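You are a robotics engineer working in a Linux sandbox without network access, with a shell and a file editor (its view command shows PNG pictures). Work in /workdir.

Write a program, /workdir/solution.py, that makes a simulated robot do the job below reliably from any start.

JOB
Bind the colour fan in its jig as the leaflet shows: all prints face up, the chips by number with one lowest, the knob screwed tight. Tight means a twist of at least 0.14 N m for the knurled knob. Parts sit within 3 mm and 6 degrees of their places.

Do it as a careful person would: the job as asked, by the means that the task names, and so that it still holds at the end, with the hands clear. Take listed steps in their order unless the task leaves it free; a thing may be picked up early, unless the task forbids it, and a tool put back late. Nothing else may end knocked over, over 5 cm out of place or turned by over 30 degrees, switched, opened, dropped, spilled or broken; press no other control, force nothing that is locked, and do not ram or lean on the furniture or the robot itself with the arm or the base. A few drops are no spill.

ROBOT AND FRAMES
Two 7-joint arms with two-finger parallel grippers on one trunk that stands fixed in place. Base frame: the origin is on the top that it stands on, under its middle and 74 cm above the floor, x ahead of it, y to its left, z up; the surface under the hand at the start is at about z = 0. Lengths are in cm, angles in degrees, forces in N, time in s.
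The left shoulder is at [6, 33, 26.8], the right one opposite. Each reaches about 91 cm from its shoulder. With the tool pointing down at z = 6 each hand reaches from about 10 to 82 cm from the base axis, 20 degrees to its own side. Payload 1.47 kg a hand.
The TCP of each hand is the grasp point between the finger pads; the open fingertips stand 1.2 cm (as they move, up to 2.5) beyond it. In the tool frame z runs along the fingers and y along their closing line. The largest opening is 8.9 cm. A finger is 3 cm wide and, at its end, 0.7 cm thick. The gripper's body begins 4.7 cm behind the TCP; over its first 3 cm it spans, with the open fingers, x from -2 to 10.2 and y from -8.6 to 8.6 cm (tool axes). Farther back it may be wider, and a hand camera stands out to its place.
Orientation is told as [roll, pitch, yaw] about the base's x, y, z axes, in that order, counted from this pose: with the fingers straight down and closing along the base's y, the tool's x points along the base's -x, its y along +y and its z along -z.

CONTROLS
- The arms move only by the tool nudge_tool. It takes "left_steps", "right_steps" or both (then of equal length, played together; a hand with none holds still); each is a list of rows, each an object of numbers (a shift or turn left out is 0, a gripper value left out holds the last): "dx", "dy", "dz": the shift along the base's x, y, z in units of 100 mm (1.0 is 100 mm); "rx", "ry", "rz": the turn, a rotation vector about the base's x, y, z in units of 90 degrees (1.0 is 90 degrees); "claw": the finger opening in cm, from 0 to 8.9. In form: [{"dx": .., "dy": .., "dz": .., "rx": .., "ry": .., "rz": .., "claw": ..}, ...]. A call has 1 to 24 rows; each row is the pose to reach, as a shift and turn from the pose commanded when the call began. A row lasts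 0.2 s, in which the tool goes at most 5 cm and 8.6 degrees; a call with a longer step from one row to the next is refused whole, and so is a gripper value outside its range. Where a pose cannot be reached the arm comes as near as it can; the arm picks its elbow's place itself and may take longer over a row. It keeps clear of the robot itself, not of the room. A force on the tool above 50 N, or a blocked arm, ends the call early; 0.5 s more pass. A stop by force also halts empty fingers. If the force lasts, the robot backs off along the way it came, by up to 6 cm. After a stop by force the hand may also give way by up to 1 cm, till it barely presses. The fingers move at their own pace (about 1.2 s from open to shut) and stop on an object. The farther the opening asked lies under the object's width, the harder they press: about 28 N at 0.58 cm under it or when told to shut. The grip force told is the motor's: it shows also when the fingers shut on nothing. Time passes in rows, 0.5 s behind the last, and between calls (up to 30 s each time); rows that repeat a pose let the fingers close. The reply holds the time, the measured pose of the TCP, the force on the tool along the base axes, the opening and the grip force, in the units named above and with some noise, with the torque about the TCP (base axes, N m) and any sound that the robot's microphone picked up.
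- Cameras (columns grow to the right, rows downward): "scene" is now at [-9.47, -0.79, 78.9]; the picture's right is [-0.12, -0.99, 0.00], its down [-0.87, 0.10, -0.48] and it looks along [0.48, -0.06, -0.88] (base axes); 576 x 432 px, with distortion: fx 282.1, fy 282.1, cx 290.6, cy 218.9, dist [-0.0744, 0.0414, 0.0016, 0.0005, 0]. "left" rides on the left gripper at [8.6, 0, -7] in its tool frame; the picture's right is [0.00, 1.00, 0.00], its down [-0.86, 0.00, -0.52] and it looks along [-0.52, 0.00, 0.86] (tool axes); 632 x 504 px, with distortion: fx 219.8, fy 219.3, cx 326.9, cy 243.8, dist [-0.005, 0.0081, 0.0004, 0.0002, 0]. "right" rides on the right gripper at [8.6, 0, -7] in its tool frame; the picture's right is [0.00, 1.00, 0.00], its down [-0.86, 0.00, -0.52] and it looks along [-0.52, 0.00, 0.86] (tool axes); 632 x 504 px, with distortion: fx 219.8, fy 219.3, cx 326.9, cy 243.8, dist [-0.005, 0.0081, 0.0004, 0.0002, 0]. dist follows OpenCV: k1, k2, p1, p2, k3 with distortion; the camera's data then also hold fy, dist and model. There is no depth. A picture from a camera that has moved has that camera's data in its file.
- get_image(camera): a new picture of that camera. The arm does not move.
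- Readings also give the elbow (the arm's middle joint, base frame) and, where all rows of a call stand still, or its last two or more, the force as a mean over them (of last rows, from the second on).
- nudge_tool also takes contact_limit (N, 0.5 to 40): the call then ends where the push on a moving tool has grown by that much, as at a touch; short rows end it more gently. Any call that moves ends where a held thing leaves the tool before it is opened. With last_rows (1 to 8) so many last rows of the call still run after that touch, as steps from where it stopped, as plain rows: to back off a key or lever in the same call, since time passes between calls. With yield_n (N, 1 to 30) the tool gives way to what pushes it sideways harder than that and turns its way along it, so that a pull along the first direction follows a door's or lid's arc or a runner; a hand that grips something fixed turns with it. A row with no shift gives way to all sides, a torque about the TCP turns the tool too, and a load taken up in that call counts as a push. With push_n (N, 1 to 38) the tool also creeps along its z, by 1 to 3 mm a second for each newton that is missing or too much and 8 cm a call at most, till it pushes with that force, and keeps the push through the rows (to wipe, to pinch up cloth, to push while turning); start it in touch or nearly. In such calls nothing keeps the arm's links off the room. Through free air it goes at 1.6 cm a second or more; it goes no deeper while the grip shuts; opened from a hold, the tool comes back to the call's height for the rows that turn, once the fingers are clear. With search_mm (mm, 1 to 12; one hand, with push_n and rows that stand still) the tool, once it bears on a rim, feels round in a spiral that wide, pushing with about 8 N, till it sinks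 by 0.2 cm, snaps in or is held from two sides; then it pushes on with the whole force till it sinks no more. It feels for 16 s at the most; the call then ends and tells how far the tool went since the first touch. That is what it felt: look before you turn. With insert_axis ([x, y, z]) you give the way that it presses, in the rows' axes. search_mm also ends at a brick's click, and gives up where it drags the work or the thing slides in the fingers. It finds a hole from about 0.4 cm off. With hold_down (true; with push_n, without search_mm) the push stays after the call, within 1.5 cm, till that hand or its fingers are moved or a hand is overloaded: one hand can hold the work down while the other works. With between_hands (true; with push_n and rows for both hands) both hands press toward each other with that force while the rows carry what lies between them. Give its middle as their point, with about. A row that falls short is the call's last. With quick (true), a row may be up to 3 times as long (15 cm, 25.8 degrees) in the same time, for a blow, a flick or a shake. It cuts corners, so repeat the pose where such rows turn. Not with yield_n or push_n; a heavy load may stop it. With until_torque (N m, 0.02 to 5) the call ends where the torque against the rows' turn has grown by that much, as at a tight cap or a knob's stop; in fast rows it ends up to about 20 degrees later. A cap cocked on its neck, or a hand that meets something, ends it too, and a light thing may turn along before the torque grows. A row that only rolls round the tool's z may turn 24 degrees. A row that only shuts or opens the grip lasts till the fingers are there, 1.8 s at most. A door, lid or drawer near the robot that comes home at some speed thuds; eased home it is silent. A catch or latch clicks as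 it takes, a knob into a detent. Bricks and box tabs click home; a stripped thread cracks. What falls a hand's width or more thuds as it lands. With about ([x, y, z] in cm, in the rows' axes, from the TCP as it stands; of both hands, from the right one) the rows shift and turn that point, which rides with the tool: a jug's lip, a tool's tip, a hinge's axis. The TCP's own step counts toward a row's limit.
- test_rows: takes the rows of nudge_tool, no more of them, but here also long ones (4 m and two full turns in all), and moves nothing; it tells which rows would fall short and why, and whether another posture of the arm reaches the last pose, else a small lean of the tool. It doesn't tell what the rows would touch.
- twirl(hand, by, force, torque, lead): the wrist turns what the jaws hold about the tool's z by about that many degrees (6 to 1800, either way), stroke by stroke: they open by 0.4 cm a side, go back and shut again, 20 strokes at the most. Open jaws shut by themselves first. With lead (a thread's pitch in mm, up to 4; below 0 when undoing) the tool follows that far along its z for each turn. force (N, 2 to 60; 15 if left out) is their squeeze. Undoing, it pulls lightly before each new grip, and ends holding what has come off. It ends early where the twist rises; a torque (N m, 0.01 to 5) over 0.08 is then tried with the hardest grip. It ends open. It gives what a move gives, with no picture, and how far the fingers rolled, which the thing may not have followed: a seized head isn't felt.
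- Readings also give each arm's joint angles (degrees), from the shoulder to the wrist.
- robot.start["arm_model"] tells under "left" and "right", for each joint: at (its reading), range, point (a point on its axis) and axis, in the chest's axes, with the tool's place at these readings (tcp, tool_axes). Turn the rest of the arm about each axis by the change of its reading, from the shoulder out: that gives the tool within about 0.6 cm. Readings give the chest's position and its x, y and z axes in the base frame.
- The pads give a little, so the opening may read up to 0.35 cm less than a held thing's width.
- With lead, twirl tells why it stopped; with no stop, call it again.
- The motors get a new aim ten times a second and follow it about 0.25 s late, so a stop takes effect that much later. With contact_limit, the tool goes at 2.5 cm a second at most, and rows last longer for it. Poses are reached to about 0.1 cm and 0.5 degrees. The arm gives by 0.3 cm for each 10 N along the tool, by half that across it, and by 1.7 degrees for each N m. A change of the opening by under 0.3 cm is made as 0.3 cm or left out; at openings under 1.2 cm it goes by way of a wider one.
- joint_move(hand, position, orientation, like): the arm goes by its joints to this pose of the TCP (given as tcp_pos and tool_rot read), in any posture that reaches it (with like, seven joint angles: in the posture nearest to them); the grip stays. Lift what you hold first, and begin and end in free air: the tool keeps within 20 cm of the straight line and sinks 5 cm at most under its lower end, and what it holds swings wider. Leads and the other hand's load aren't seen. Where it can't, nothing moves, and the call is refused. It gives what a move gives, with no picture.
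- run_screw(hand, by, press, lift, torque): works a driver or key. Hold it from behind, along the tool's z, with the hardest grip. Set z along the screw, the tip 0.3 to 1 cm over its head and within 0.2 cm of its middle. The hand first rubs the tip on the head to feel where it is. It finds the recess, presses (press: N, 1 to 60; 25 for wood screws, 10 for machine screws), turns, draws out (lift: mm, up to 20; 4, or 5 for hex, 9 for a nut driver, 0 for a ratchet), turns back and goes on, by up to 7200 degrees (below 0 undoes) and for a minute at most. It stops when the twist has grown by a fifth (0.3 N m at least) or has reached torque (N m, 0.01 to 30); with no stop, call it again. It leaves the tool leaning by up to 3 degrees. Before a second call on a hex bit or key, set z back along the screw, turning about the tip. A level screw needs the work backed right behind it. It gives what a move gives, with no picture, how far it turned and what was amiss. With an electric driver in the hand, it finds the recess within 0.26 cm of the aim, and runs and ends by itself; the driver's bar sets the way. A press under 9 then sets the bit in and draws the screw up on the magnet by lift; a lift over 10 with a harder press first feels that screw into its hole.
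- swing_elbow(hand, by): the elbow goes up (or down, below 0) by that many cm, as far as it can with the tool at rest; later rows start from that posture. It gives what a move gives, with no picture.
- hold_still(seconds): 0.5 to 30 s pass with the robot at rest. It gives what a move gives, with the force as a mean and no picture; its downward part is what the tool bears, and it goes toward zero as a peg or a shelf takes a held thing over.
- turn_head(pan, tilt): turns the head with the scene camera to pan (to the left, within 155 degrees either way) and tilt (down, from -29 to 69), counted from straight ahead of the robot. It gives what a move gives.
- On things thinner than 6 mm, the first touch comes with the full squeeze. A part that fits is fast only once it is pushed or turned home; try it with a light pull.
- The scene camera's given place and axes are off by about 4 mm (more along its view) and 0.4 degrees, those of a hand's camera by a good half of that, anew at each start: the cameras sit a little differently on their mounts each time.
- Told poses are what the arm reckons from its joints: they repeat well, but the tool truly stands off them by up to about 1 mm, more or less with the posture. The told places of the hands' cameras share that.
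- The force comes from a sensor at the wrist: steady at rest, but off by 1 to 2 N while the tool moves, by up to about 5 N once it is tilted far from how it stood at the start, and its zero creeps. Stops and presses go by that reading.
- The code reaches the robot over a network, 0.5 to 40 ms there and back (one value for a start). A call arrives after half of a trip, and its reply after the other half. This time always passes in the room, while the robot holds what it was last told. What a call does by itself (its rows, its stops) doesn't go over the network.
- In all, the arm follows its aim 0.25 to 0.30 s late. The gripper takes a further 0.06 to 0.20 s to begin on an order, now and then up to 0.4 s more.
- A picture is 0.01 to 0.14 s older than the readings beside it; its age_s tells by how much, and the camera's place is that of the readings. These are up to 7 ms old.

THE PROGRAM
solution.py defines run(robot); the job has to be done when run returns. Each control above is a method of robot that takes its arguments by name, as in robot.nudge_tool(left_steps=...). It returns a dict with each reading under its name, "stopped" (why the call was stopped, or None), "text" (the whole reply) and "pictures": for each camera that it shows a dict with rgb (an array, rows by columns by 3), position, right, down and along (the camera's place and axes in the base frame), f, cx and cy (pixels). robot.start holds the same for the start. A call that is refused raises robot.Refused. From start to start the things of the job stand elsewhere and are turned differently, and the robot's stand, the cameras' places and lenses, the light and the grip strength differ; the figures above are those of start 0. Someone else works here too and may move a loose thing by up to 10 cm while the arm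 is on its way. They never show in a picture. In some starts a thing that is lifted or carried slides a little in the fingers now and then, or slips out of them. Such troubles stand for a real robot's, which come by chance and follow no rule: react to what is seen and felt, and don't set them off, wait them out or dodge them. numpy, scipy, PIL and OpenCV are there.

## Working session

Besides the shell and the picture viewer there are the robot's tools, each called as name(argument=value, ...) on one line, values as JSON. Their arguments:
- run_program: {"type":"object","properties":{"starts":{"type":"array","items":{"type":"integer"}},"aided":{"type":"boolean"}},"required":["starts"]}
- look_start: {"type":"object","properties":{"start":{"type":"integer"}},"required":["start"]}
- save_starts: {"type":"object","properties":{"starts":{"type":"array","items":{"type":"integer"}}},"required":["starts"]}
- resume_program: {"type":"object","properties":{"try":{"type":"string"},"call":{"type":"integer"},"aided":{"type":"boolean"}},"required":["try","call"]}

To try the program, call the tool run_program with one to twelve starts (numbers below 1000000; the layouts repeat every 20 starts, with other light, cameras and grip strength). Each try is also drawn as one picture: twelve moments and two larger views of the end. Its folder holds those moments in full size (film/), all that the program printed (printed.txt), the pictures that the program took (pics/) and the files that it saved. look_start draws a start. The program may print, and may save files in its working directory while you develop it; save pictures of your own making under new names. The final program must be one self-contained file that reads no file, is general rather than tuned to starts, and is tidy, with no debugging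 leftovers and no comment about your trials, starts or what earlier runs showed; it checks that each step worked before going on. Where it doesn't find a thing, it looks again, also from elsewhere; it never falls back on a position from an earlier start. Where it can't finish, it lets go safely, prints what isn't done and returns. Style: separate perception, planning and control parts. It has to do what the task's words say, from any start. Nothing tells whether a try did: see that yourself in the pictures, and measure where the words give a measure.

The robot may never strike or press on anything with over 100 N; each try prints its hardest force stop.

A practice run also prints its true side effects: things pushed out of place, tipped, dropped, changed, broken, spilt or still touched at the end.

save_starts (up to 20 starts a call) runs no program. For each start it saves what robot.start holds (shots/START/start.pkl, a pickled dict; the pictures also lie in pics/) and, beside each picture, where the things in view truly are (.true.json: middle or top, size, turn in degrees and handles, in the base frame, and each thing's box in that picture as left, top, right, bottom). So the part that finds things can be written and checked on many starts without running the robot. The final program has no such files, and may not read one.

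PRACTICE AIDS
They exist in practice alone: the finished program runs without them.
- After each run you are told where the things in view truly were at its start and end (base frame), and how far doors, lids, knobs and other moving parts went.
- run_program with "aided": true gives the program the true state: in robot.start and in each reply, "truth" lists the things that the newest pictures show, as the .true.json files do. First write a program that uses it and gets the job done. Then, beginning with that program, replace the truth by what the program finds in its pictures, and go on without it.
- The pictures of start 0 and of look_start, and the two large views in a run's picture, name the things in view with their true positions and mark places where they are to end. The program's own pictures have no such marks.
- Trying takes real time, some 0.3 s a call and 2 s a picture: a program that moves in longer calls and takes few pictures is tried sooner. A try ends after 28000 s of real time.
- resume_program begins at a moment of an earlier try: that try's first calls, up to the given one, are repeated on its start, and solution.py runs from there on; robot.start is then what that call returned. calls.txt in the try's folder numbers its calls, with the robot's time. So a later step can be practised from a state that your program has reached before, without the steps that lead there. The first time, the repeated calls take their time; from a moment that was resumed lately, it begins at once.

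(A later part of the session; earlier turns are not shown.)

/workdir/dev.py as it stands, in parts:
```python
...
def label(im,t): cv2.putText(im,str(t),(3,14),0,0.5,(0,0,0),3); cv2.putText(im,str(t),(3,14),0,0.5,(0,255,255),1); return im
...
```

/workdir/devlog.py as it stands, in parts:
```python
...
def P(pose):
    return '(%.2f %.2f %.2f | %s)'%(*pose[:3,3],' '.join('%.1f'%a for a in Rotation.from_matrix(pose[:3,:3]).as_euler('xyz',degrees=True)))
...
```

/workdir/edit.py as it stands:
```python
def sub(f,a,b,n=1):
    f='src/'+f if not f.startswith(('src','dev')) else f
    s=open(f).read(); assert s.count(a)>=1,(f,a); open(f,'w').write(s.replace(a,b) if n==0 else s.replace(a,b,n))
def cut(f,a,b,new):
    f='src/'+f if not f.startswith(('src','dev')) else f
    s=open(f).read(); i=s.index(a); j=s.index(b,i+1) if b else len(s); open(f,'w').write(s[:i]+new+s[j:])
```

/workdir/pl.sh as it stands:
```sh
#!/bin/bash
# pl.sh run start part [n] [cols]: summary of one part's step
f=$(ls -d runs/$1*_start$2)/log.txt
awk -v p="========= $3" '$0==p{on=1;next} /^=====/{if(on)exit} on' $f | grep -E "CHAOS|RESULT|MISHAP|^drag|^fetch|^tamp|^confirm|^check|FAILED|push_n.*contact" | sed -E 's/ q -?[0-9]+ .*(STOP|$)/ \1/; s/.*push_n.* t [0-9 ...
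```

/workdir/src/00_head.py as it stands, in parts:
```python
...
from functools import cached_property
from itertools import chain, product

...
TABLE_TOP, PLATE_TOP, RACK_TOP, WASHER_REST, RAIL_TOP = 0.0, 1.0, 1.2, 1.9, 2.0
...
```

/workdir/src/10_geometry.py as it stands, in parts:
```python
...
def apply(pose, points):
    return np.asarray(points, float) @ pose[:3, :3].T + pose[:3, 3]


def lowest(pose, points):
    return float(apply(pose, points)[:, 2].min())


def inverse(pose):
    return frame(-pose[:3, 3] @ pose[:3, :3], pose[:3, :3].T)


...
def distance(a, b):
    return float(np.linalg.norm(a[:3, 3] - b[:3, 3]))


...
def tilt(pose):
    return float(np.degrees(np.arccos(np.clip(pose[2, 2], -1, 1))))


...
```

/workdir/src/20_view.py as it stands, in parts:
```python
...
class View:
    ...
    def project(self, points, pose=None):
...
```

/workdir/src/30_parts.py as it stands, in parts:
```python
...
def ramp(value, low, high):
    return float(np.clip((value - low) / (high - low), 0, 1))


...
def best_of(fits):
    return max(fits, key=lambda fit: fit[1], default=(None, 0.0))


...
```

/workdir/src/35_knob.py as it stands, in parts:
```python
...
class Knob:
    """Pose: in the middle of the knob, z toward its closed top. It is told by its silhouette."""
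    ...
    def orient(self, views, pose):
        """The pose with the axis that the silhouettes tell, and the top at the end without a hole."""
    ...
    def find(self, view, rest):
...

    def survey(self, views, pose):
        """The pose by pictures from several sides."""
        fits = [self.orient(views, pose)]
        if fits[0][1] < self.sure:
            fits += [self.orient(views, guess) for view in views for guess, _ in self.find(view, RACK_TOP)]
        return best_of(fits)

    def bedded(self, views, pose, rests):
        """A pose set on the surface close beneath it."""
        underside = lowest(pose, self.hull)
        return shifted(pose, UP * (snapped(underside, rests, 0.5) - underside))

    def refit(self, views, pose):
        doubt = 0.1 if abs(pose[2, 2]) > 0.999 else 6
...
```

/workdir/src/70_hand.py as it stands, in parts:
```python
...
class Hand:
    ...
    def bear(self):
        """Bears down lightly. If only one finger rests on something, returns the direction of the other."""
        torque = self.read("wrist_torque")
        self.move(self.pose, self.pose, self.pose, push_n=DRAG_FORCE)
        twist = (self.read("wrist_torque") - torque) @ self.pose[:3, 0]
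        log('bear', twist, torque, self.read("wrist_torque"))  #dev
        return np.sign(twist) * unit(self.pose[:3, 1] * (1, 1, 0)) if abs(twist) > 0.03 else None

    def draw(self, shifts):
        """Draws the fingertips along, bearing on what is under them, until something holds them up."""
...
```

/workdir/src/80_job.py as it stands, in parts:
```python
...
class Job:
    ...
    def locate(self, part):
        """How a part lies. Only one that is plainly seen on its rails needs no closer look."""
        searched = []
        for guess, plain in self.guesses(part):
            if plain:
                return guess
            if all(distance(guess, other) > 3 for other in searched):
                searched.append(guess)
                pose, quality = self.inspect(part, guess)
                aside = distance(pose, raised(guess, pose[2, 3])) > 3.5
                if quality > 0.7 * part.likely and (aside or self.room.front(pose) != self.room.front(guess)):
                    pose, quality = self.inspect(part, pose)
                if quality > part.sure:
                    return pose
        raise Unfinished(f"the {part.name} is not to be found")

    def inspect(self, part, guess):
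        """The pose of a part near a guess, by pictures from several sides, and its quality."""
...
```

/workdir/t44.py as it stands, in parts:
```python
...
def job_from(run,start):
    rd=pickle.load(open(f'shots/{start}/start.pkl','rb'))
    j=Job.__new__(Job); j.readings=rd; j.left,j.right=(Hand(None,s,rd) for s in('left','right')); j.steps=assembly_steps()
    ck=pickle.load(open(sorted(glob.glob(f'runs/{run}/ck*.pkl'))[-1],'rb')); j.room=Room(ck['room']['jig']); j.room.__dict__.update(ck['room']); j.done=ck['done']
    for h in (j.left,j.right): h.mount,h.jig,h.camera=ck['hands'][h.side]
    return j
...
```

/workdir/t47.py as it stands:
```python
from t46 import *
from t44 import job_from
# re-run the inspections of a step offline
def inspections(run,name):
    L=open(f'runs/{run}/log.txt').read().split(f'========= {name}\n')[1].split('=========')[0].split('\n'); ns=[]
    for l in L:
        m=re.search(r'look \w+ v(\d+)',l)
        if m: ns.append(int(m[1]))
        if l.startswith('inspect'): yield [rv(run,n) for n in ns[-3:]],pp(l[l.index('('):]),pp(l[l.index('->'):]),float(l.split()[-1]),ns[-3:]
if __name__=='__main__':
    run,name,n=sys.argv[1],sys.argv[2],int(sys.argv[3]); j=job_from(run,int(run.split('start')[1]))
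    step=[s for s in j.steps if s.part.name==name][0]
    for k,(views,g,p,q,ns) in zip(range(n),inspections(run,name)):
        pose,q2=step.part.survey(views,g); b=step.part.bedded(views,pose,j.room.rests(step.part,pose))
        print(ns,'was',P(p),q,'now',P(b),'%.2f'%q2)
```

run_program(starts=[0,11,1,3,6,7,9,10])

```text
start 0: the program ran to its end; ended at 1302 s after 804 calls; force stops 0; side effects: none; picture: runs/032_start0/film.png
truly, at the start (base frame, cm): binding post middle [40.9, -38.5, 3.9], turned -88.0 degrees; back cover middle [40.2, 28.4, 2.2], turned -87.0 degrees; red chip middle [28.7, -25.8, 2.1], turned -88.0 degrees; orange chip middle [26.7, 14.5, 2.1], turned -87.0 degrees; yellow chip middle [42.9, -25.2, 2.1], turned -88.0 degrees; green chip middle [41.3, 8.7, 2.1], turned -87.0 degrees; teal chip middle [26.0, 27.7, 2.1], turned -87.0 degrees; blue chip middle [29.2, -39.0, 2.1], turned -88.0 degrees; purple chip middle [40.5, 21.8, 2.1], turned -87.0 degrees; pink chip middle [28.4, -19.2, 2.1], turned -88.0 degrees; brown chip middle [27.1, 7.9, 2.1], turned -87.0 degrees; grey chip middle [42.6, -18.6, 2.1], turned -88.0 degrees; silver chip middle [26.4, 21.1, 2.1], turned -87.0 degrees; white chip middle [40.9, 15.3, 2.1], turned -87.0 degrees; title cover middle [29.0, -32.4, 2.2], turned -88.0 degrees; nylon washer middle [40.2, -32.1, 2.1], turned -88.0 degrees
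truly, at the end (base frame, cm): binding post middle [26.7, -6.0, 4.2], turned -89.0 degrees; back cover middle [30.7, -6.0, 2.1], turned -90.0 degrees; red chip middle [30.7, -6.1, 2.4], turned -90.0 degrees; orange chip middle [30.6, -6.1, 2.6], turned -90.0 degrees; yellow chip middle [30.6, -6.0, 2.9], turned -90.0 degrees; green chip middle [30.6, -6.0, 3.1], turned -90.0 degrees; teal chip middle [30.6, -6.1, 3.4], turned -90.0 degrees; blue chip middle [30.6, -6.0, 3.6], turned -90.0 degrees; purple chip middle [30.6, -6.0, 3.8], turned -90.0 degrees; pink chip middle [30.6, -6.0, 4.1], turned -90.0 degrees; brown chip middle [30.7, -6.0, 4.3], turned -90.0 degrees; grey chip middle [30.7, -6.1, 4.6], turned -90.0 degrees; silver chip middle [30.7, -6.0, 4.8], turned -90.0 degrees; white chip middle [30.7, -6.1, 5.1], turned -90.0 degrees; title cover middle [30.6, -6.1, 5.3], turned -90.0 degrees; nylon washer middle [26.6, -6.0, 5.7], turned -78.0 degrees
chip 2|100|calls|the fingers 
chip 9|75|calls
washer|111|calls|CHAOS|CHAOS
knob|246|calls|CHAOS|the fingers 
Stopped: CAP knob. Not done: knob.
cpu 111 calls 804 looks 179

start 11: the program ran to its end; ended at 2276 s after 1214 calls; force stops 0; side effects: none; picture: runs/032_start11/film.png
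truly, at the start (base frame, cm): binding post middle [41.1, -28.9, 3.9], turned -88.0 degrees; back cover middle [39.3, 36.9, 2.2], turned -88.0 degrees; red chip middle [28.9, -16.1, 2.1], turned -88.0 degrees; orange chip middle [25.6, 23.1, 2.1], turned -88.0 degrees; yellow chip middle [43.1, -15.7, 2.1], turned -88.0 degrees; green chip middle [40.1, 17.1, 2.1], turned -88.0 degrees; teal chip middle [25.1, 36.3, 2.1], turned -88.0 degrees; blue chip middle [29.4, -29.3, 2.1], turned -88.0 degrees; purple chip middle [39.5, 30.3, 2.1], turned -88.0 degrees; pink chip middle [28.7, -9.6, 2.1], turned -88.0 degrees; brown chip middle [25.9, 16.5, 2.1], turned -88.0 degrees; grey chip middle [42.9, -9.1, 2.1], turned -88.0 degrees; silver chip middle [25.4, 29.7, 2.1], turned -88.0 degrees; white chip middle [39.8, 23.7, 2.1], turned -88.0 degrees; title cover middle [29.2, -22.7, 2.2], turned -88.0 degrees; nylon washer middle [40.4, -22.6, 2.1], turned -88.0 degrees
truly, at the end (base frame, cm): binding post middle [26.7, 4.0, 4.2], turned -92.0 degrees; back cover middle [30.6, 4.0, 2.1], turned -89.0 degrees; red chip middle [30.6, 4.0, 2.4], turned -89.0 degrees; orange chip middle [30.6, 4.0, 2.6], turned -89.0 degrees; yellow chip middle [30.6, 4.1, 2.9], turned -89.0 degrees; green chip middle [30.7, 4.0, 3.1], turned -90.0 degrees; teal chip middle [30.7, 4.0, 3.4], turned -90.0 degrees; blue chip middle [30.7, 4.1, 3.6], turned -90.0 degrees; purple chip middle [30.7, 4.0, 3.8], turned -90.0 degrees; pink chip middle [30.7, 4.0, 4.1], turned -90.0 degrees; brown chip middle [30.7, 4.0, 4.3], turned -90.0 degrees; grey chip middle [30.7, 4.0, 4.6], turned -90.0 degrees; silver chip middle [30.7, 4.0, 4.8], turned -90.0 degrees; white chip middle [30.7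, 4.0, 5.1], turned -90.0 degrees; title cover middle [30.7, 4.0, 5.3], turned -90.0 degrees; nylon washer middle [26.7, 4.0, 5.7], turned -87.0 degrees
back cover|107|calls|CHAOS|the fingers 
chip 2|133|calls|CHAOS|it slipped o
chip 3|75|calls|CHAOS
chip 5|121|calls|CHAOS
chip 6|127|calls|CHAOS|the fingers 
chip 7|102|calls|CHAOS
chip 9|83|calls|it is not wh|CHAOS
chip 10|78|calls|CHAOS|the fingers |it slipped o
chip 12|49|calls|CHAOS|it slipped o
The fan is bound and the knob is tight.
cpu 225 calls 1214 looks 284

start 1: the program ran to its end; ended at 163 s after 122 calls; force stops 0; side effects: none; picture: runs/032_start1/film.png
truly, at the start (base frame, cm): binding post middle [36.2, -28.5, 3.9], turned -90.0 degrees; back cover middle [38.2, 40.8, 2.2], turned -92.0 degrees; red chip middle [24.4, -15.4, 2.1], turned -90.0 degrees; orange chip middle [23.4, 28.2, 2.1], turned -92.0 degrees; yellow chip middle [38.6, -15.3, 2.1], turned -90.0 degrees; green chip middle [37.4, 21.0, 2.1], turned -92.0 degrees; teal chip middle [24.0, 41.4, 2.1], turned -92.0 degrees; blue chip middle [24.5, -28.6, 2.1], turned -90.0 degrees; purple chip middle [37.9, 34.2, 2.1], turned -92.0 degrees; pink chip middle [24.4, -8.8, 2.1], turned -90.0 degrees; brown chip middle [23.2, 21.6, 2.1], turned -92.0 degrees; grey chip middle [38.6, -8.7, 2.1], turned -90.0 degrees; silver chip middle [23.7, 34.8, 2.1], turned -92.0 degrees; white chip middle [37.6, 27.6, 2.1], turned -92.0 degrees; title cover middle [24.5, -22.0, 2.2], turned -90.0 degrees; nylon washer middle [35.7, -22.1, 2.1], turned -90.0 degrees
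truly, at the end (base frame, cm): binding post middle [21.7, 4.1, 4.2], turned 90.0 degrees; back cover middle [38.2, 40.8, 2.2], turned -92.0 degrees; red chip middle [24.4, -15.4, 2.1], turned -90.0 degrees; orange chip middle [23.4, 28.2, 2.1], turned -92.0 degrees; yellow chip middle [38.6, -15.3, 2.1], turned -90.0 degrees; green chip middle [37.4, 21.0, 2.1], turned -92.0 degrees; teal chip middle [24.0, 41.4, 2.1], turned -92.0 degrees; blue chip middle [24.5, -28.6, 2.1], turned -90.0 degrees; purple chip middle [37.9, 34.2, 2.1], turned -92.0 degrees; pink chip middle [24.4, -8.8, 2.1], turned -90.0 degrees; brown chip middle [23.2, 21.6, 2.1], turned -92.0 degrees; grey chip middle [38.6, -8.7, 2.1], turned -90.0 degrees; silver chip middle [23.7, 34.8, 2.1], turned -92.0 degrees; white chip middle [37.6, 27.6, 2.1], turned -92.0 degrees; title cover middle [24.5, -22.0, 2.2], turned -90.0 degrees; nylon washer middle [35.7, -22.1, 2.1], turned -90.0 degrees
post|74|calls|CHAOS
The fan is bound and the knob is tight.
cpu 15 calls 122 looks 28

start 3: the program ran to its end; ended at 135 s after 99 calls; force stops 0; side effects: none; picture: runs/032_start3/film.png
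truly, at the start (base frame, cm): binding post middle [41.0, -28.4, 3.9], turned -90.0 degrees; back cover middle [38.7, 37.5, 2.2], turned -86.0 degrees; red chip middle [29.3, -15.2, 2.1], turned -90.0 degrees; orange chip middle [25.3, 23.4, 2.1], turned -86.0 degrees; yellow chip middle [43.5, -15.2, 2.1], turned -90.0 degrees; green chip middle [39.9, 17.7, 2.1], turned -86.0 degrees; teal chip middle [24.5, 36.6, 2.1], turned -86.0 degrees; blue chip middle [29.3, -28.4, 2.1], turned -90.0 degrees; purple chip middle [39.1, 30.9, 2.1], turned -86.0 degrees; pink chip middle [29.3, -8.6, 2.1], turned -90.0 degrees; brown chip middle [25.8, 16.8, 2.1], turned -86.0 degrees; grey chip middle [43.5, -8.6, 2.1], turned -90.0 degrees; silver chip middle [24.9, 30.0, 2.1], turned -86.0 degrees; white chip middle [39.5, 24.3, 2.1], turned -86.0 degrees; title cover middle [29.3, -21.8, 2.2], turned -90.0 degrees; nylon washer middle [40.5, -22.0, 2.1], turned -90.0 degrees
truly, at the end (base frame, cm): binding post middle [26.7, 4.0, 4.2], turned -90.0 degrees; back cover middle [38.7, 37.5, 2.2], turned -86.0 degrees; red chip middle [29.3, -15.2, 2.1], turned -90.0 degrees; orange chip middle [25.3, 23.4, 2.1], turned -86.0 degrees; yellow chip middle [43.5, -15.2, 2.1], turned -90.0 degrees; green chip middle [39.9, 17.7, 2.1], turned -86.0 degrees; teal chip middle [24.5, 36.6, 2.1], turned -86.0 degrees; blue chip middle [29.3, -28.4, 2.1], turned -90.0 degrees; purple chip middle [39.1, 30.9, 2.1], turned -86.0 degrees; pink chip middle [29.3, -8.6, 2.1], turned -90.0 degrees; brown chip middle [25.8, 16.8, 2.1], turned -86.0 degrees; grey chip middle [43.5, -8.6, 2.1], turned -90.0 degrees; silver chip middle [24.9, 30.0, 2.1], turned -86.0 degrees; white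 chip middle [39.5, 24.3, 2.1], turned -86.0 degrees; title cover middle [29.3, -21.8, 2.2], turned -90.0 degrees; nylon washer middle [40.5, -22.0, 2.1], turned -90.0 degrees
The fan is bound and the knob is tight.
cpu 16 calls 99 looks 24

start 6: the program ran to its end; ended at 271 s after 170 calls; force stops 0; side effects: none; picture: runs/032_start6/film.png
truly, at the start (base frame, cm): binding post middle [32.2, -30.6, 3.9], turned 23.0 degrees; back cover middle [36.4, 34.4, 2.2], turned -91.0 degrees; red chip middle [22.8, -21.1, 2.1], turned -83.0 degrees; orange chip middle [21.9, 21.6, 2.1], turned -91.0 degrees; yellow chip middle [36.9, -19.4, 2.1], turned -83.0 degrees; green chip middle [35.9, 14.6, 2.1], turned -91.0 degrees; teal chip middle [22.2, 34.8, 2.1], turned -91.0 degrees; blue chip middle [24.4, -34.2, 2.1], turned -83.0 degrees; purple chip middle [36.2, 27.8, 2.1], turned -91.0 degrees; pink chip middle [22.0, -14.6, 2.1], turned -83.0 degrees; brown chip middle [21.7, 15.0, 2.1], turned -91.0 degrees; grey chip middle [36.1, -12.9, 2.1], turned -83.0 degrees; silver chip middle [22.0, 28.2, 2.1], turned -91.0 degrees; white chip middle [36.1, 21.2, 2.1], turned -91.0 degrees; title cover middle [23.6, -27.7, 2.2], turned -83.0 degrees; nylon washer middle [34.8, -26.5, 2.1], turned -83.0 degrees
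truly, at the end (base frame, cm): binding post middle [21.7, -1.0, 4.2], turned -180.0 degrees; back cover middle [36.4, 34.4, 2.2], turned -91.0 degrees; red chip middle [22.8, -21.1, 2.1], turned -83.0 degrees; orange chip middle [21.9, 21.6, 2.1], turned -91.0 degrees; yellow chip middle [36.9, -19.4, 2.1], turned -83.0 degrees; green chip middle [35.9, 14.6, 2.1], turned -91.0 degrees; teal chip middle [22.2, 34.8, 2.1], turned -91.0 degrees; blue chip middle [24.4, -34.2, 2.1], turned -83.0 degrees; purple chip middle [36.2, 27.8, 2.1], turned -91.0 degrees; pink chip middle [22.0, -14.6, 2.1], turned -83.0 degrees; brown chip middle [21.7, 15.0, 2.1], turned -91.0 degrees; grey chip middle [36.1, -12.9, 2.1], turned -83.0 degrees; silver chip middle [22.0, 28.2, 2.1], turned -91.0 degrees; white chip middle [36.1, 21.2, 2.1], turned -91.0 degrees; title cover middle [23.6, -27.7, 2.2], turned -83.0 degrees; nylon washer middle [34.8, -26.5, 2.1], turned -83.0 degrees
post|122|calls|CHAOS
The fan is bound and the knob is tight.
cpu 34 calls 170 looks 35

start 7: the program ran to its end; ended at 241 s after 152 calls; force stops 0; side effects: none; picture: runs/032_start7/film.png
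truly, at the start (base frame, cm): binding post middle [28.9, -24.6, 3.9], turned -107.0 degrees; back cover middle [41.0, 38.6, 2.2], turned -82.0 degrees; red chip middle [23.4, -14.6, 2.1], turned -103.0 degrees; orange chip middle [28.7, 23.6, 2.1], turned -82.0 degrees; yellow chip middle [37.2, -17.7, 2.1], turned -103.0 degrees; green chip middle [43.6, 18.9, 2.1], turned -82.0 degrees; teal chip middle [26.9, 36.7, 2.1], turned -82.0 degrees; blue chip middle [20.5, -27.5, 2.1], turned -103.0 degrees; purple chip middle [41.9, 32.0, 2.1], turned -82.0 degrees; pink chip middle [24.8, -8.2, 2.1], turned -103.0 degrees; brown chip middle [29.5, 17.1, 2.1], turned -82.0 degrees; grey chip middle [38.6, -11.3, 2.1], turned -103.0 degrees; silver chip middle [27.8, 30.2, 2.1], turned -82.0 degrees; white chip middle [42.7, 25.5, 2.1], turned -82.0 degrees; title cover middle [21.9, -21.1, 2.2], turned -103.0 degrees; nylon washer middle [32.8, -23.7, 2.1], turned -103.0 degrees
truly, at the end (base frame, cm): binding post middle [26.7, 4.0, 4.2], turned 179.0 degrees; back cover middle [41.0, 38.6, 2.2], turned -82.0 degrees; red chip middle [23.4, -14.6, 2.1], turned -103.0 degrees; orange chip middle [28.7, 23.6, 2.1], turned -82.0 degrees; yellow chip middle [37.2, -17.7, 2.1], turned -103.0 degrees; green chip middle [43.6, 18.9, 2.1], turned -82.0 degrees; teal chip middle [26.9, 36.7, 2.1], turned -82.0 degrees; blue chip middle [20.5, -27.5, 2.1], turned -103.0 degrees; purple chip middle [41.9, 32.0, 2.1], turned -82.0 degrees; pink chip middle [24.7, -8.1, 2.1], turned -103.0 degrees; brown chip middle [29.5, 17.1, 2.1], turned -82.0 degrees; grey chip middle [38.6, -11.3, 2.1], turned -103.0 degrees; silver chip middle [27.8, 30.2, 2.1], turned -82.0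 degrees; white chip middle [42.7, 25.5, 2.1], turned -82.0 degrees; title cover middle [21.9, -21.1, 2.2], turned -103.0 degrees; nylon washer middle [32.8, -23.7, 2.1], turned -103.0 degrees
post|104|calls|CHAOS|the fingers |it is not wh
The fan is bound and the knob is tight.
cpu 54 calls 152 looks 36

start 9: the program ran to its end; ended at 128 s after 99 calls; force stops 0; side effects: none; picture: runs/032_start9/film.png
truly, at the start (base frame, cm): binding post middle [35.8, -37.7, 3.9], turned -60.0 degrees; back cover middle [41.2, 29.1, 2.2], turned -89.0 degrees; red chip middle [23.4, -30.4, 2.1], turned -71.0 degrees; orange chip middle [27.1, 15.7, 2.1], turned -89.0 degrees; yellow chip middle [36.7, -25.7, 2.1], turned -71.0 degrees; green chip middle [41.4, 9.3, 2.1], turned -89.0 degrees; teal chip middle [27.0, 28.9, 2.1], turned -89.0 degrees; blue chip middle [27.8, -42.8, 2.1], turned -71.0 degrees; purple chip middle [41.2, 22.5, 2.1], turned -89.0 degrees; pink chip middle [21.2, -24.2, 2.1], turned -71.0 degrees; brown chip middle [27.2, 9.1, 2.1], turned -89.0 degrees; grey chip middle [34.5, -19.4, 2.1], turned -71.0 degrees; silver chip middle [27.0, 22.3, 2.1], turned -89.0 degrees; white chip middle [41.3, 15.9, 2.1], turned -89.0 degrees; title cover middle [25.6, -36.6, 2.2], turned -71.0 degrees; nylon washer middle [36.2, -33.1, 2.1], turned -71.0 degrees
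truly, at the end (base frame, cm): binding post middle [26.7, -6.0, 4.2], turned -90.0 degrees; back cover middle [41.2, 29.1, 2.2], turned -89.0 degrees; red chip middle [23.4, -30.4, 2.1], turned -71.0 degrees; orange chip middle [27.1, 15.7, 2.1], turned -89.0 degrees; yellow chip middle [36.7, -25.7, 2.1], turned -71.0 degrees; green chip middle [41.4, 9.3, 2.1], turned -89.0 degrees; teal chip middle [27.0, 28.9, 2.1], turned -89.0 degrees; blue chip middle [27.8, -42.8, 2.1], turned -71.0 degrees; purple chip middle [41.2, 22.5, 2.1], turned -89.0 degrees; pink chip middle [21.2, -24.2, 2.1], turned -71.0 degrees; brown chip middle [27.2, 9.1, 2.1], turned -89.0 degrees; grey chip middle [34.5, -19.4, 2.1], turned -71.0 degrees; silver chip middle [27.0, 22.3, 2.1], turned -89.0 degrees; white chip middle [41.3, 15.9, 2.1], turned -89.0 degrees; title cover middle [25.6, -36.6, 2.2], turned -71.0 degrees; nylon washer middle [36.2, -33.1, 2.1], turned -71.0 degrees
The fan is bound and the knob is tight.
cpu 14 calls 99 looks 24

start 10: the program ran to its end; ended at 135 s after 99 calls; force stops 0; side effects: none; picture: runs/032_start10/film.png
truly, at the start (base frame, cm): binding post middle [31.0, -34.0, 3.9], turned 145.0 degrees; back cover middle [35.8, 34.0, 2.2], turned -93.0 degrees; red chip middle [21.7, -20.6, 2.1], turned -87.0 degrees; orange chip middle [20.8, 21.6, 2.1], turned -93.0 degrees; yellow chip middle [35.9, -19.9, 2.1], turned -87.0 degrees; green chip middle [34.6, 14.2, 2.1], turned -93.0 degrees; teal chip middle [21.6, 34.8, 2.1], turned -93.0 degrees; blue chip middle [22.4, -33.8, 2.1], turned -87.0 degrees; purple chip middle [35.4, 27.4, 2.1], turned -93.0 degrees; pink chip middle [21.4, -14.0, 2.1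], turned -87.0 degrees; brown chip middle [20.4, 15.0, 2.1], turned -93.0 degrees; grey chip middle [35.5, -13.3, 2.1], turned -87.0 degrees; silver chip middle [21.2, 28.2, 2.1], turned -93.0 degrees; white chip middle [35.0, 20.8, 2.1], turned -93.0 degrees; title cover middle [22.1, -27.2, 2.2], turned -87.0 degrees; nylon washer middle [33.3, -26.8, 2.1], turned -87.0 degrees
truly, at the end (base frame, cm): binding post middle [21.8, -1.0, 4.2], turned -180.0 degrees; back cover middle [35.8, 34.0, 2.2], turned -93.0 degrees; red chip middle [21.7, -20.6, 2.1], turned -87.0 degrees; orange chip middle [20.8, 21.6, 2.1], turned -93.0 degrees; yellow chip middle [35.9, -19.9, 2.1], turned -87.0 degrees; green chip middle [34.6, 14.2, 2.1], turned -93.0 degrees; teal chip middle [21.6, 34.8, 2.1], turned -93.0 degrees; blue chip middle [22.4, -33.8, 2.1], turned -87.0 degrees; purple chip middle [35.4, 27.4, 2.1], turned -93.0 degrees; pink chip middle [21.4, -14.0, 2.1], turned -87.0 degrees; brown chip middle [20.4, 15.0, 2.1], turned -93.0 degrees; grey chip middle [35.5, -13.3, 2.1], turned -87.0 degrees; silver chip middle [21.2, 28.2, 2.1], turned -93.0 degrees; white chip middle [35.0, 20.8, 2.1], turned -93.0 degrees; title cover middle [22.1, -27.2, 2.2], turned -87.0 degrees; nylon washer middle [33.3, -26.8, 2.1], turned -87.0 degrees
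The fan is bound and the knob is tight.
cpu 18 calls 99 looks 24
```

```bash
cd /workdir && cp -r src src_bak32
./pl.sh 032 0 "knob" 50 150; ./pl.sh 032 0 "chip 2" 20 150; grep -h "^bear" runs/032_start*/log.txt | cut -c1-80 | head -30
```

```text
RESULT (4.19 2.64 4.99 | 2.8 86.7 120.6) 0.35
RESULT (4.00 2.53 4.44 | 0 0 0) 0
RESULT (15.65 -34.33 1.88 | 0 0 0) 0.81
fetch right take (46.72 -40.41 3.95 | 180 0 0) leave (26.63 -6.06 9.23 | 180 0 -0.3)
confirm (46.62 -40.41 1.88 | 0 0 0) 0.8
CHAOS drop (-4.04 -0.48 8.42 | -0.2 0 -0.2)
MISHAP CHAOS
RESULT (-4.45 0.02 6.16 | 0 0 0) 0
RESULT (15.65 -34.33 1.88 | 0 0 0) 0
RESULT (-3.49 -8.20 1.07 | 151.1 -5.8 2.8) 0.87
fetch right take (27.49 -13.83 2.75 | 180 0 -76.9) leave (43.58 -6.53 2.75 | 180 0 90.0)
confirm (27.61 -14.25 1.07 | 151.9 -4.9 2.3) 0.84
MISHAP the fingers did not get hold of it
RESULT (-3.50 -8.20 1.07 | 173.5 28.2 91.2) 0.87
drag right (27.60 -14.32 2.80 | 180 0 0) [[-0.0, 0], [15.5, -0.01], [0.0, 4.7]]
   end 32.76 -14.32 3.8  F -2.0 0 3.3
   end 37.94 -14.42 3.79  F -2.1 -0.8 3.6
   end 43.12 -14.3 2.87  F -4.8 -0.1 7.3
   end 43.22 -13.79 2.9  F 0 -0.5 0.3
RESULT (5.99 -7.85 0.68 | -180 0 0) 0.63
RESULT (5.94 -7.86 0.68 | 180 0 0) 0.42
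RESULT (5.90 -7.88 0.68 | -180 0 0) 0.66
RESULT (5.96 -7.80 0.68 | 180 0 0) 0.48
RESULT (5.90 -7.82 0.68 | 180 0 0) 0.48
RESULT (6.03 -7.87 0.68 | 180 0 0) 0.79
RESULT (5.97 -7.82 0.68 | -180 0 0) 0.49
fetch left take (32.46 14.64 3.98 | -180 -55.0 -177.0) leave (43.58 -6.11 9.88 | 180 55.0 90.0)
confirm (26.87 14.46 2.24 | 0 0 3.2) 1.0
RESULT (12.45 -0.93 0.06 | 175.1 0.8 90.4) 0.99
CHAOS flipped chip 2
fetch right take (43.33 -3.38 2.15 | 175.1 0.8 90.3) leave (30.88 -1.47 5.04 | 180 0 90.0)
confirm (43.53 -7.01 0.06 | 175.0 0.8 90.1) 0.97
MISHAP the fingers did not get hold of it
RESULT (12.56 -0.96 0.00 | 180 0 88.8) 0.98
drag right (43.64 -7.04 2.74 | 180 0 178.7) [[3.0, 0.01]]
   end 46.64 -7.02 2.69  F -1.5 0.3 3.2
RESULT (14.99 -0.92 0.00 | 180 0 90.4) 0.98
fetch right take (46.05 -3.40 2.15 | 180 0 90.4) leave (30.88 -1.47 5.04 | 180 0 90.0)
confirm (46.09 -7.13 0.00 | 180 0 90.4) 1.0
RESULT (-0.21 1.05 2.54 | 180 0 89.5) 0.9
fetch left take (30.93 0.62 4.52 | -180 -55.0 -90.5) leave (43.58 -5.88 9.88 | 180 55.0 90.0)
confirm (31.10 -5.01 2.54 | 180 0 90.1) 0.96
RESULT (12.47 -0.49 0.24 | 0 0 90.1) 0.94
fetch right take (43.55 -6.07 2.15 | 180 0 90.1) leave (31.13 -6.08 5.29 | 180 0 -0.3)
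confirm (43.61 -6.63 0.24 | 0 0 90.0) 0.99
check (0.01 -0.05 -0.02 | 0.1 0.6 0) 0.91
bear 0.17 [-0.03, -0.08, 0.0] [0.01, 0.09, 0.07]
bear 0.0 [0.02, -0.06, 0.01] [0.02, -0.02, 0.02]
bear -0.12 [0.08, -0.03, 0.0] [-0.03, 0.07, 0.0]
bear -0.02 [0.1, -0.03, 0.01] [0.08, 0.01, 0.0]
bear 0.02 [-0.02, 0.01, 0.0] [0.05, 0.03, 0.01]
bear -0.02 [0.02, 0.05, 0.0] [0.08, 0.03, 0.0]
bear 0.18 [0.01, 0.02, 0.0] [0.19, 0.04, 0.1]
bear 0.05 [-0.02, -0.01, -0.01] [0.0, 0.04, 0.0]
bear 0.02 [0.04, -0.03, -0.01] [-0.04, -0.01, -0.01]
bear -0.01 [0.02, -0.01, 0.02] [0.12, -0.02, 0.03]
bear 0.02 [0.05, -0.01, 0.02] [0.09, 0.01, 0.02]
bear -0.0 [0.05, 0.03, 0.02] [0.1, 0.03, 0.02]
bear 0.05 [0.05, -0.03, 0.0] [0.05, 0.02, -0.01]
bear 0.04 [0.06, -0.01, 0.0] [0.1, 0.03, 0.01]
bear 0.03 [-0.09, 0.0, 0.03] [-0.07, 0.03, 0.03]
bear -0.17 [-0.08, -0.06, 0.02] [-0.26, -0.01, -0.01]
bear 0.02 [0.04, 0.01, 0.02] [-0.02, 0.02, 0.04]
bear 0.04 [0.11, 0.04, 0.0] [0.13, 0.08, -0.01]
bear 0.05 [0.06, 0.06, 0.0] [0.1, 0.11, -0.02]
bear 0.01 [0.09, 0.09, 0.01] [0.1, 0.08, -0.03]
bear 0.01 [0.06, 0.05, 0.01] [0.07, 0.1, 0.01]
bear -0.09 [-0.08, 0.0, 0.0] [-0.17, 0.04, -0.01]
bear 0.0 [-0.03, 0.03, 0.01] [-0.06, 0.03, 0.0]
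bear 0.01 [0.0, -0.03, 0.01] [-0.01, 0.11, 0.03]
```

```bash
cd /workdir && sed -i 's/if abs(twist) > 0.03 else None/if abs(twist) > 0.07 else None/' src/70_hand.py && python3 - <<'E'
from t47 import *
ims=[]; k=Knob()
I=list(inspections('032_start0','knob'))
for i,(views,g,p,q,ns) in enumerate(I): print(i,ns,P(g),P(p),q)
rows=[]
for i in (5,7,8):
    views,g,p,q,ns=I[i]
    rows.append(np.hstack([label(draw(v,list(v.brass)+[v.project(apply(p,k.hull))],3,(70,45),at=v.project(p[:3,3])),n) for v,n in zip(views,ns)]))
cv2.imwrite('a.png',np.vstack(rows))
E
```

```text
0 [120, 121, 122] (35.09 -6.87 -0.87 | -18.3 79.9 -11.9) (35.27 -3.43 4.99 | 2.8 86.7 120.6) 0.35
1 [123, 124, 125] (35.27 -3.43 4.99 | 2.8 86.7 120.6) (35.08 -3.55 4.44 | 0.0 0.0 0.0) 0.0
2 [126, 127, 128] (46.67 -40.28 2.31 | 0.0 0.0 0.0) (46.72 -40.41 2.03 | 0.0 0.0 0.0) 0.81
3 [130, 131, 132] (26.63 -6.06 6.56 | 0.0 0.0 -0.3) (26.63 -6.06 6.56 | 0.0 0.0 0.0) 0.0
4 [133, 134, 135] (46.72 -40.41 1.88 | 0.0 0.0 0.0) (46.72 -40.41 1.88 | 0.0 0.0 0.0) 0.0
5 [137, 138, 139] (27.80 -14.52 1.57 | 179.0 25.9 90.2) (27.59 -14.27 1.19 | 151.1 -5.8 2.8) 0.87
6 [141, 142, 143] (27.59 -14.27 1.07 | 151.1 -5.8 2.8) (27.58 -14.27 1.22 | 173.5 28.2 91.2) 0.87
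7 [144, 145, 146] (40.08 -13.84 1.07 | 173.5 28.2 91.2) (37.06 -13.93 1.02 | -180.0 0.0 0.0) 0.63
8 [147, 148, 149] (37.06 -13.93 0.68 | -180.0 0.0 0.0) (37.02 -13.94 0.86 | 180.0 0.0 0.0) 0.42
9 [150, 151, 152] (27.58 -14.27 1.07 | 173.5 28.2 91.2) (36.98 -13.96 0.95 | -180.0 0.0 0.0) 0.66
10 [153, 154, 155] (36.98 -13.96 0.68 | -180.0 0.0 0.0) (37.04 -13.88 0.89 | 180.0 0.0 0.0) 0.48
11 [157, 158, 159] (37.08 -14.22 1.33 | 180.0 0.0 0.0) (36.98 -13.89 0.72 | 180.0 0.0 0.0) 0.48
12 [174, 175, 176] (43.08 -14.08 2.00 | 0.0 0.0 0.0) (37.10 -13.94 0.98 | 180.0 0.0 0.0) 0.79
13 [177, 178, 179] (37.10 -13.94 0.68 | 180.0 0.0 0.0) (37.05 -13.90 0.90 | -180.0 0.0 0.0) 0.49
```

View /workdir/a.png

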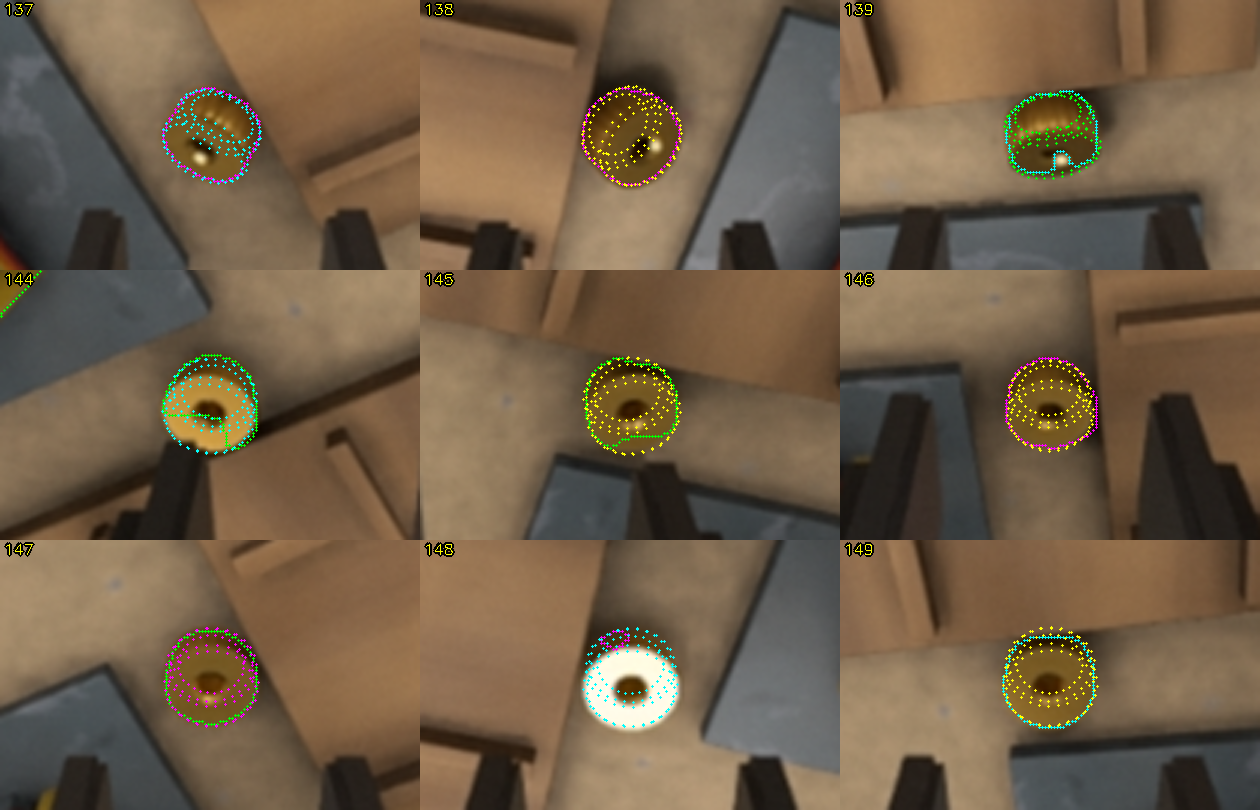

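```bash
cd /workdir && python3 - <<'E'
from edit import *
cut('35_knob.py','    def survey(self, views, pose):','    def bedded','''    def survey(self, views, pose):
        """The pose by pictures from several sides. One that gleam has spoiled may be left out."""
        fits = [self.orient(views, pose)]
        if fits[0][1] < self.sure:
            guesses = [guess for view in views for guess, quality in self.find(view, RACK_TOP) if quality > self.likely]
            fits += [self.orient(views, guess) for guess in guesses]
            if best_of(fits)[1] < self.sure:
                for pair, guess in product(combinations(views, 2), guesses):
                    fitted, quality = self.orient(pair, guess)
                    fits.append((fitted, 0.9 * quality))
        return best_of(fits)

''')
sub('00_head.py','import chain, product','import chain, combinations, product')
sub('80_job.py','''                    pose, quality = self.inspect(part, pose)
''','''                    again = self.inspect(part, pose)
                    pose, quality = again if again[1] > min(quality, part.sure) else (pose, quality)
''')
E
cat > t49.py <<'E'
from t47 import *
k=Knob()
for run in sys.argv[1:]:
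    jig=job_from(run,int(run.split('start')[1])).room.jig
    out=[]
    for i,(views,g,p,q,ns) in enumerate(inspections(run,'knob')):
        if q>0.65 or i>16: continue
        t=time.time(); p2,q2=k.survey(views,g); l=inverse(jig)@p2
        out.append('%d:%.2f>%.2f'%(i,q,q2)+(' (%.1f %.1f %.1f t%.0f)'%(*l[:3,3],tilt(l)) if q2>0.5 else ''))
    print(run,*out)
E
time python3 t49.py 032_start0 031_start0 031_start5 031_start11
```

```text
032_start0 0:0.35>0.73 (1.1 -10.1 -3.1 t64) 1:0.00>0.00 3:0.00>0.66 (-3.5 -8.2 1.5 t154) 4:0.00>0.00 7:0.63>0.69 (6.0 -7.9 1.1 t180) 8:0.42>0.78 (6.0 -7.8 1.0 t180) 10:0.48>0.76 (6.0 -7.9 1.0 t180) 11:0.48>0.79 (6.0 -7.9 1.0 t180) 13:0.49>0.76 (6.0 -7.9 1.0 t180)
031_start0 0:0.00>0.00 2:0.64>0.68 (-2.0 -3.8 1.7 t0) 3:0.00>0.00 4:0.00>0.66 (-2.3 -3.8 1.6 t6) 5:0.00>0.00 10:0.00>0.63 (3.0 -4.3 1.8 t11) 11:0.00>0.61 (3.0 -4.3 1.7 t11) 12:0.00>0.67 (3.0 -4.3 1.8 t17) 13:0.00>0.00 14:0.00>0.00 15:0.00>0.00 16:0.00>0.45
031_start5 0:0.00>0.00 1:0.00>0.00 6:0.00>0.00 7:0.00>0.00 8:0.00>0.00 9:0.00>0.00 10:0.00>0.00 11:0.00>0.00 12:0.00>0.41 13:0.00>0.00
031_start11 0:0.00>0.00 3:0.00>0.00 4:0.00>0.00 5:0.00>0.00 6:0.00>0.00 7:0.00>0.36 8:0.00>0.00 9:0.00>0.00 10:0.00>0.00
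real	0m45.059s
user	0m44.917s
sys	0m0.224s
```

```bash
cd /workdir && python3 - <<'E'
from edit import *
sub('35_knob.py','fits.append((fitted, 0.9 * quality))','fits.append((fitted, 0.9 * quality * ramp(distance(fitted, guess), 3.0, 2.0)))')
E
python3 t49.py 032_start0 031_start0; for r in $(ls -d runs/02[5-9]* runs/030* | cut -d/ -f2); do grep -q "========= knob" runs/$r/log.txt && echo $r; done > /tmp/kr.txt; wc -l /tmp/kr.txt; timeout 500 python3 t49.py $(cat /tmp/kr.txt) | sed -E 's/ [0-9]+:0.00>0.00//g'
```

```text
032_start0 0:0.35>0.73 (1.1 -10.1 -3.1 t64) 1:0.00>0.00 3:0.00>0.66 (-3.5 -8.2 1.5 t154) 4:0.00>0.00 7:0.63>0.69 (6.0 -7.9 1.1 t180) 8:0.42>0.78 (6.0 -7.8 1.0 t180) 10:0.48>0.76 (6.0 -7.9 1.0 t180) 11:0.48>0.79 (6.0 -7.9 1.0 t180) 13:0.49>0.76 (6.0 -7.9 1.0 t180)
031_start0 0:0.00>0.00 2:0.64>0.68 (-2.0 -3.8 1.7 t0) 3:0.00>0.00 4:0.00>0.66 (-2.3 -3.8 1.6 t6) 5:0.00>0.00 10:0.00>0.63 (3.0 -4.3 1.8 t11) 11:0.00>0.61 (3.0 -4.3 1.7 t11) 12:0.00>0.67 (3.0 -4.3 1.8 t17) 13:0.00>0.00 14:0.00>0.00 15:0.00>0.00 16:0.00>0.45
13 /tmp/kr.txt
025_start1
025_start11
025_start12 0:0.25>0.71 (1.6 -9.2 -0.9 t63)
025_start15
025_start17
025_start19
025_start3
025_start7
027_start2
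030_start0 3:0.00>0.65 (2.8 -4.4 1.7 t0) 5:0.00>0.47 7:0.00>0.46 8:0.00>0.45 9:0.00>0.18
030_start11 0:0.00>0.69 (2.1 -9.0 -0.5 t70) 13:0.00>0.71 (7.0 -8.8 1.3 t85)
030_start4 8:0.46>0.73 (2.2 -4.9 1.9 t180) 10:0.00>0.61 (2.2 -4.9 1.9 t180) 12:0.43>0.74 (2.2 -4.9 1.9 t180) 14:0.41>0.72 (2.2 -4.9 1.9 t180) 15:0.65>0.65 (2.3 -4.9 1.9 t180) 16:0.41>0.71 (2.2 -4.9 2.0 t180)
030_start5 0:0.05>0.00 2:0.53>0.54 (-2.1 -3.5 1.9 t0) 4:0.51>0.67 (-2.1 -3.6 1.9 t0) 6:0.00>0.70 (-2.1 -3.6 2.0 t0) 7:0.00>0.38 8:0.00>0.72 (-2.1 -3.7 1.9 t0) 9:0.36>0.61 (-2.2 -3.4 1.8 t14)
```

```bash
cd /workdir && python3 - <<'E'
from edit import *
sub('35_knob.py','''fits.append((fitted, 0.9 * quality * ramp(distance(fitted, guess), 3.0, 2.0)))''','''if distance(fitted, guess) < 2.5 and lowest(fitted, self.hull) > TABLE_TOP - 0.4:
                        fits.append((fitted, 0.9 * quality))''')
E
python3 t49.py 032_start0 025_start12 030_start11 | sed -E 's/ [0-9]+:0.00>0.00//g'
python3 - <<'E'
from t47 import *
k=Knob(); rows=[]
for run in ('032_start0','025_start12','030_start11'):
    views,g,p,q,ns=next(inspections(run,'knob')); print(P(g))
    rows.append(np.hstack([label(draw(v,list(v.brass),1.5,(140,90),at=v.project(g[:3,3])),n) for v,n in zip(views,ns)]))
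cv2.imwrite('a.png',np.vstack(rows))
E
grep -A6 "========= knob" runs/032_start0/log.txt | cut -c1-120
```

```text
032_start0 0:0.35>0.48 3:0.00>0.66 (-3.5 -8.2 1.5 t154) 7:0.63>0.69 (6.0 -7.9 1.1 t180) 8:0.42>0.78 (6.0 -7.8 1.0 t180) 10:0.48>0.76 (6.0 -7.9 1.0 t180) 11:0.48>0.79 (6.0 -7.9 1.0 t180) 13:0.49>0.76 (6.0 -7.9 1.0 t180)
025_start12 0:0.25>0.31
030_start11 13:0.00>0.71 (7.0 -8.8 1.3 t85)
(35.09 -6.87 -0.87 | -18.3 79.9 -11.9)
(30.09 -6.22 -0.08 | -35.9 87.3 -40.0)
(34.90 4.83 -1.11 | 0.3 77.7 -0.1)
========= knob
locate knob 6 (34.36 -7.23 -0.34 | -180.0 0.0 0.0) 0.0
locate knob 7 (46.67 -40.28 2.31 | 0.0 0.0 0.0) 0.69
locate knob 13 (35.09 -6.87 -0.87 | -18.3 79.9 -11.9) 0.72
  #557 r nudge  t 917.5 26.51 -5.95 13.89 | 0.0 0.5 179.3 F -0.3 -0.8 -0.7 Tz 0.01 gap 3.71 0.0 q 47 -18 6 151 2 47 52  
  #558 r joint  t 919.8 35.12 -6.84 14.03 | -0.1 0.0 -114.9 F -0.3 -0.9 -0.5 Tz -0.01 gap 3.71 0.0 q 44 -8 -2 141 0 47 -
  #559 r nudge  t 921.0 35.09 -6.87 8.66 | -0.1 0.0 -115.0 F 0.0 -0.8 -0.3 Tz 0.0 gap 3.71 0.0 q 44 -1 -2 144 0 37 -23  
```

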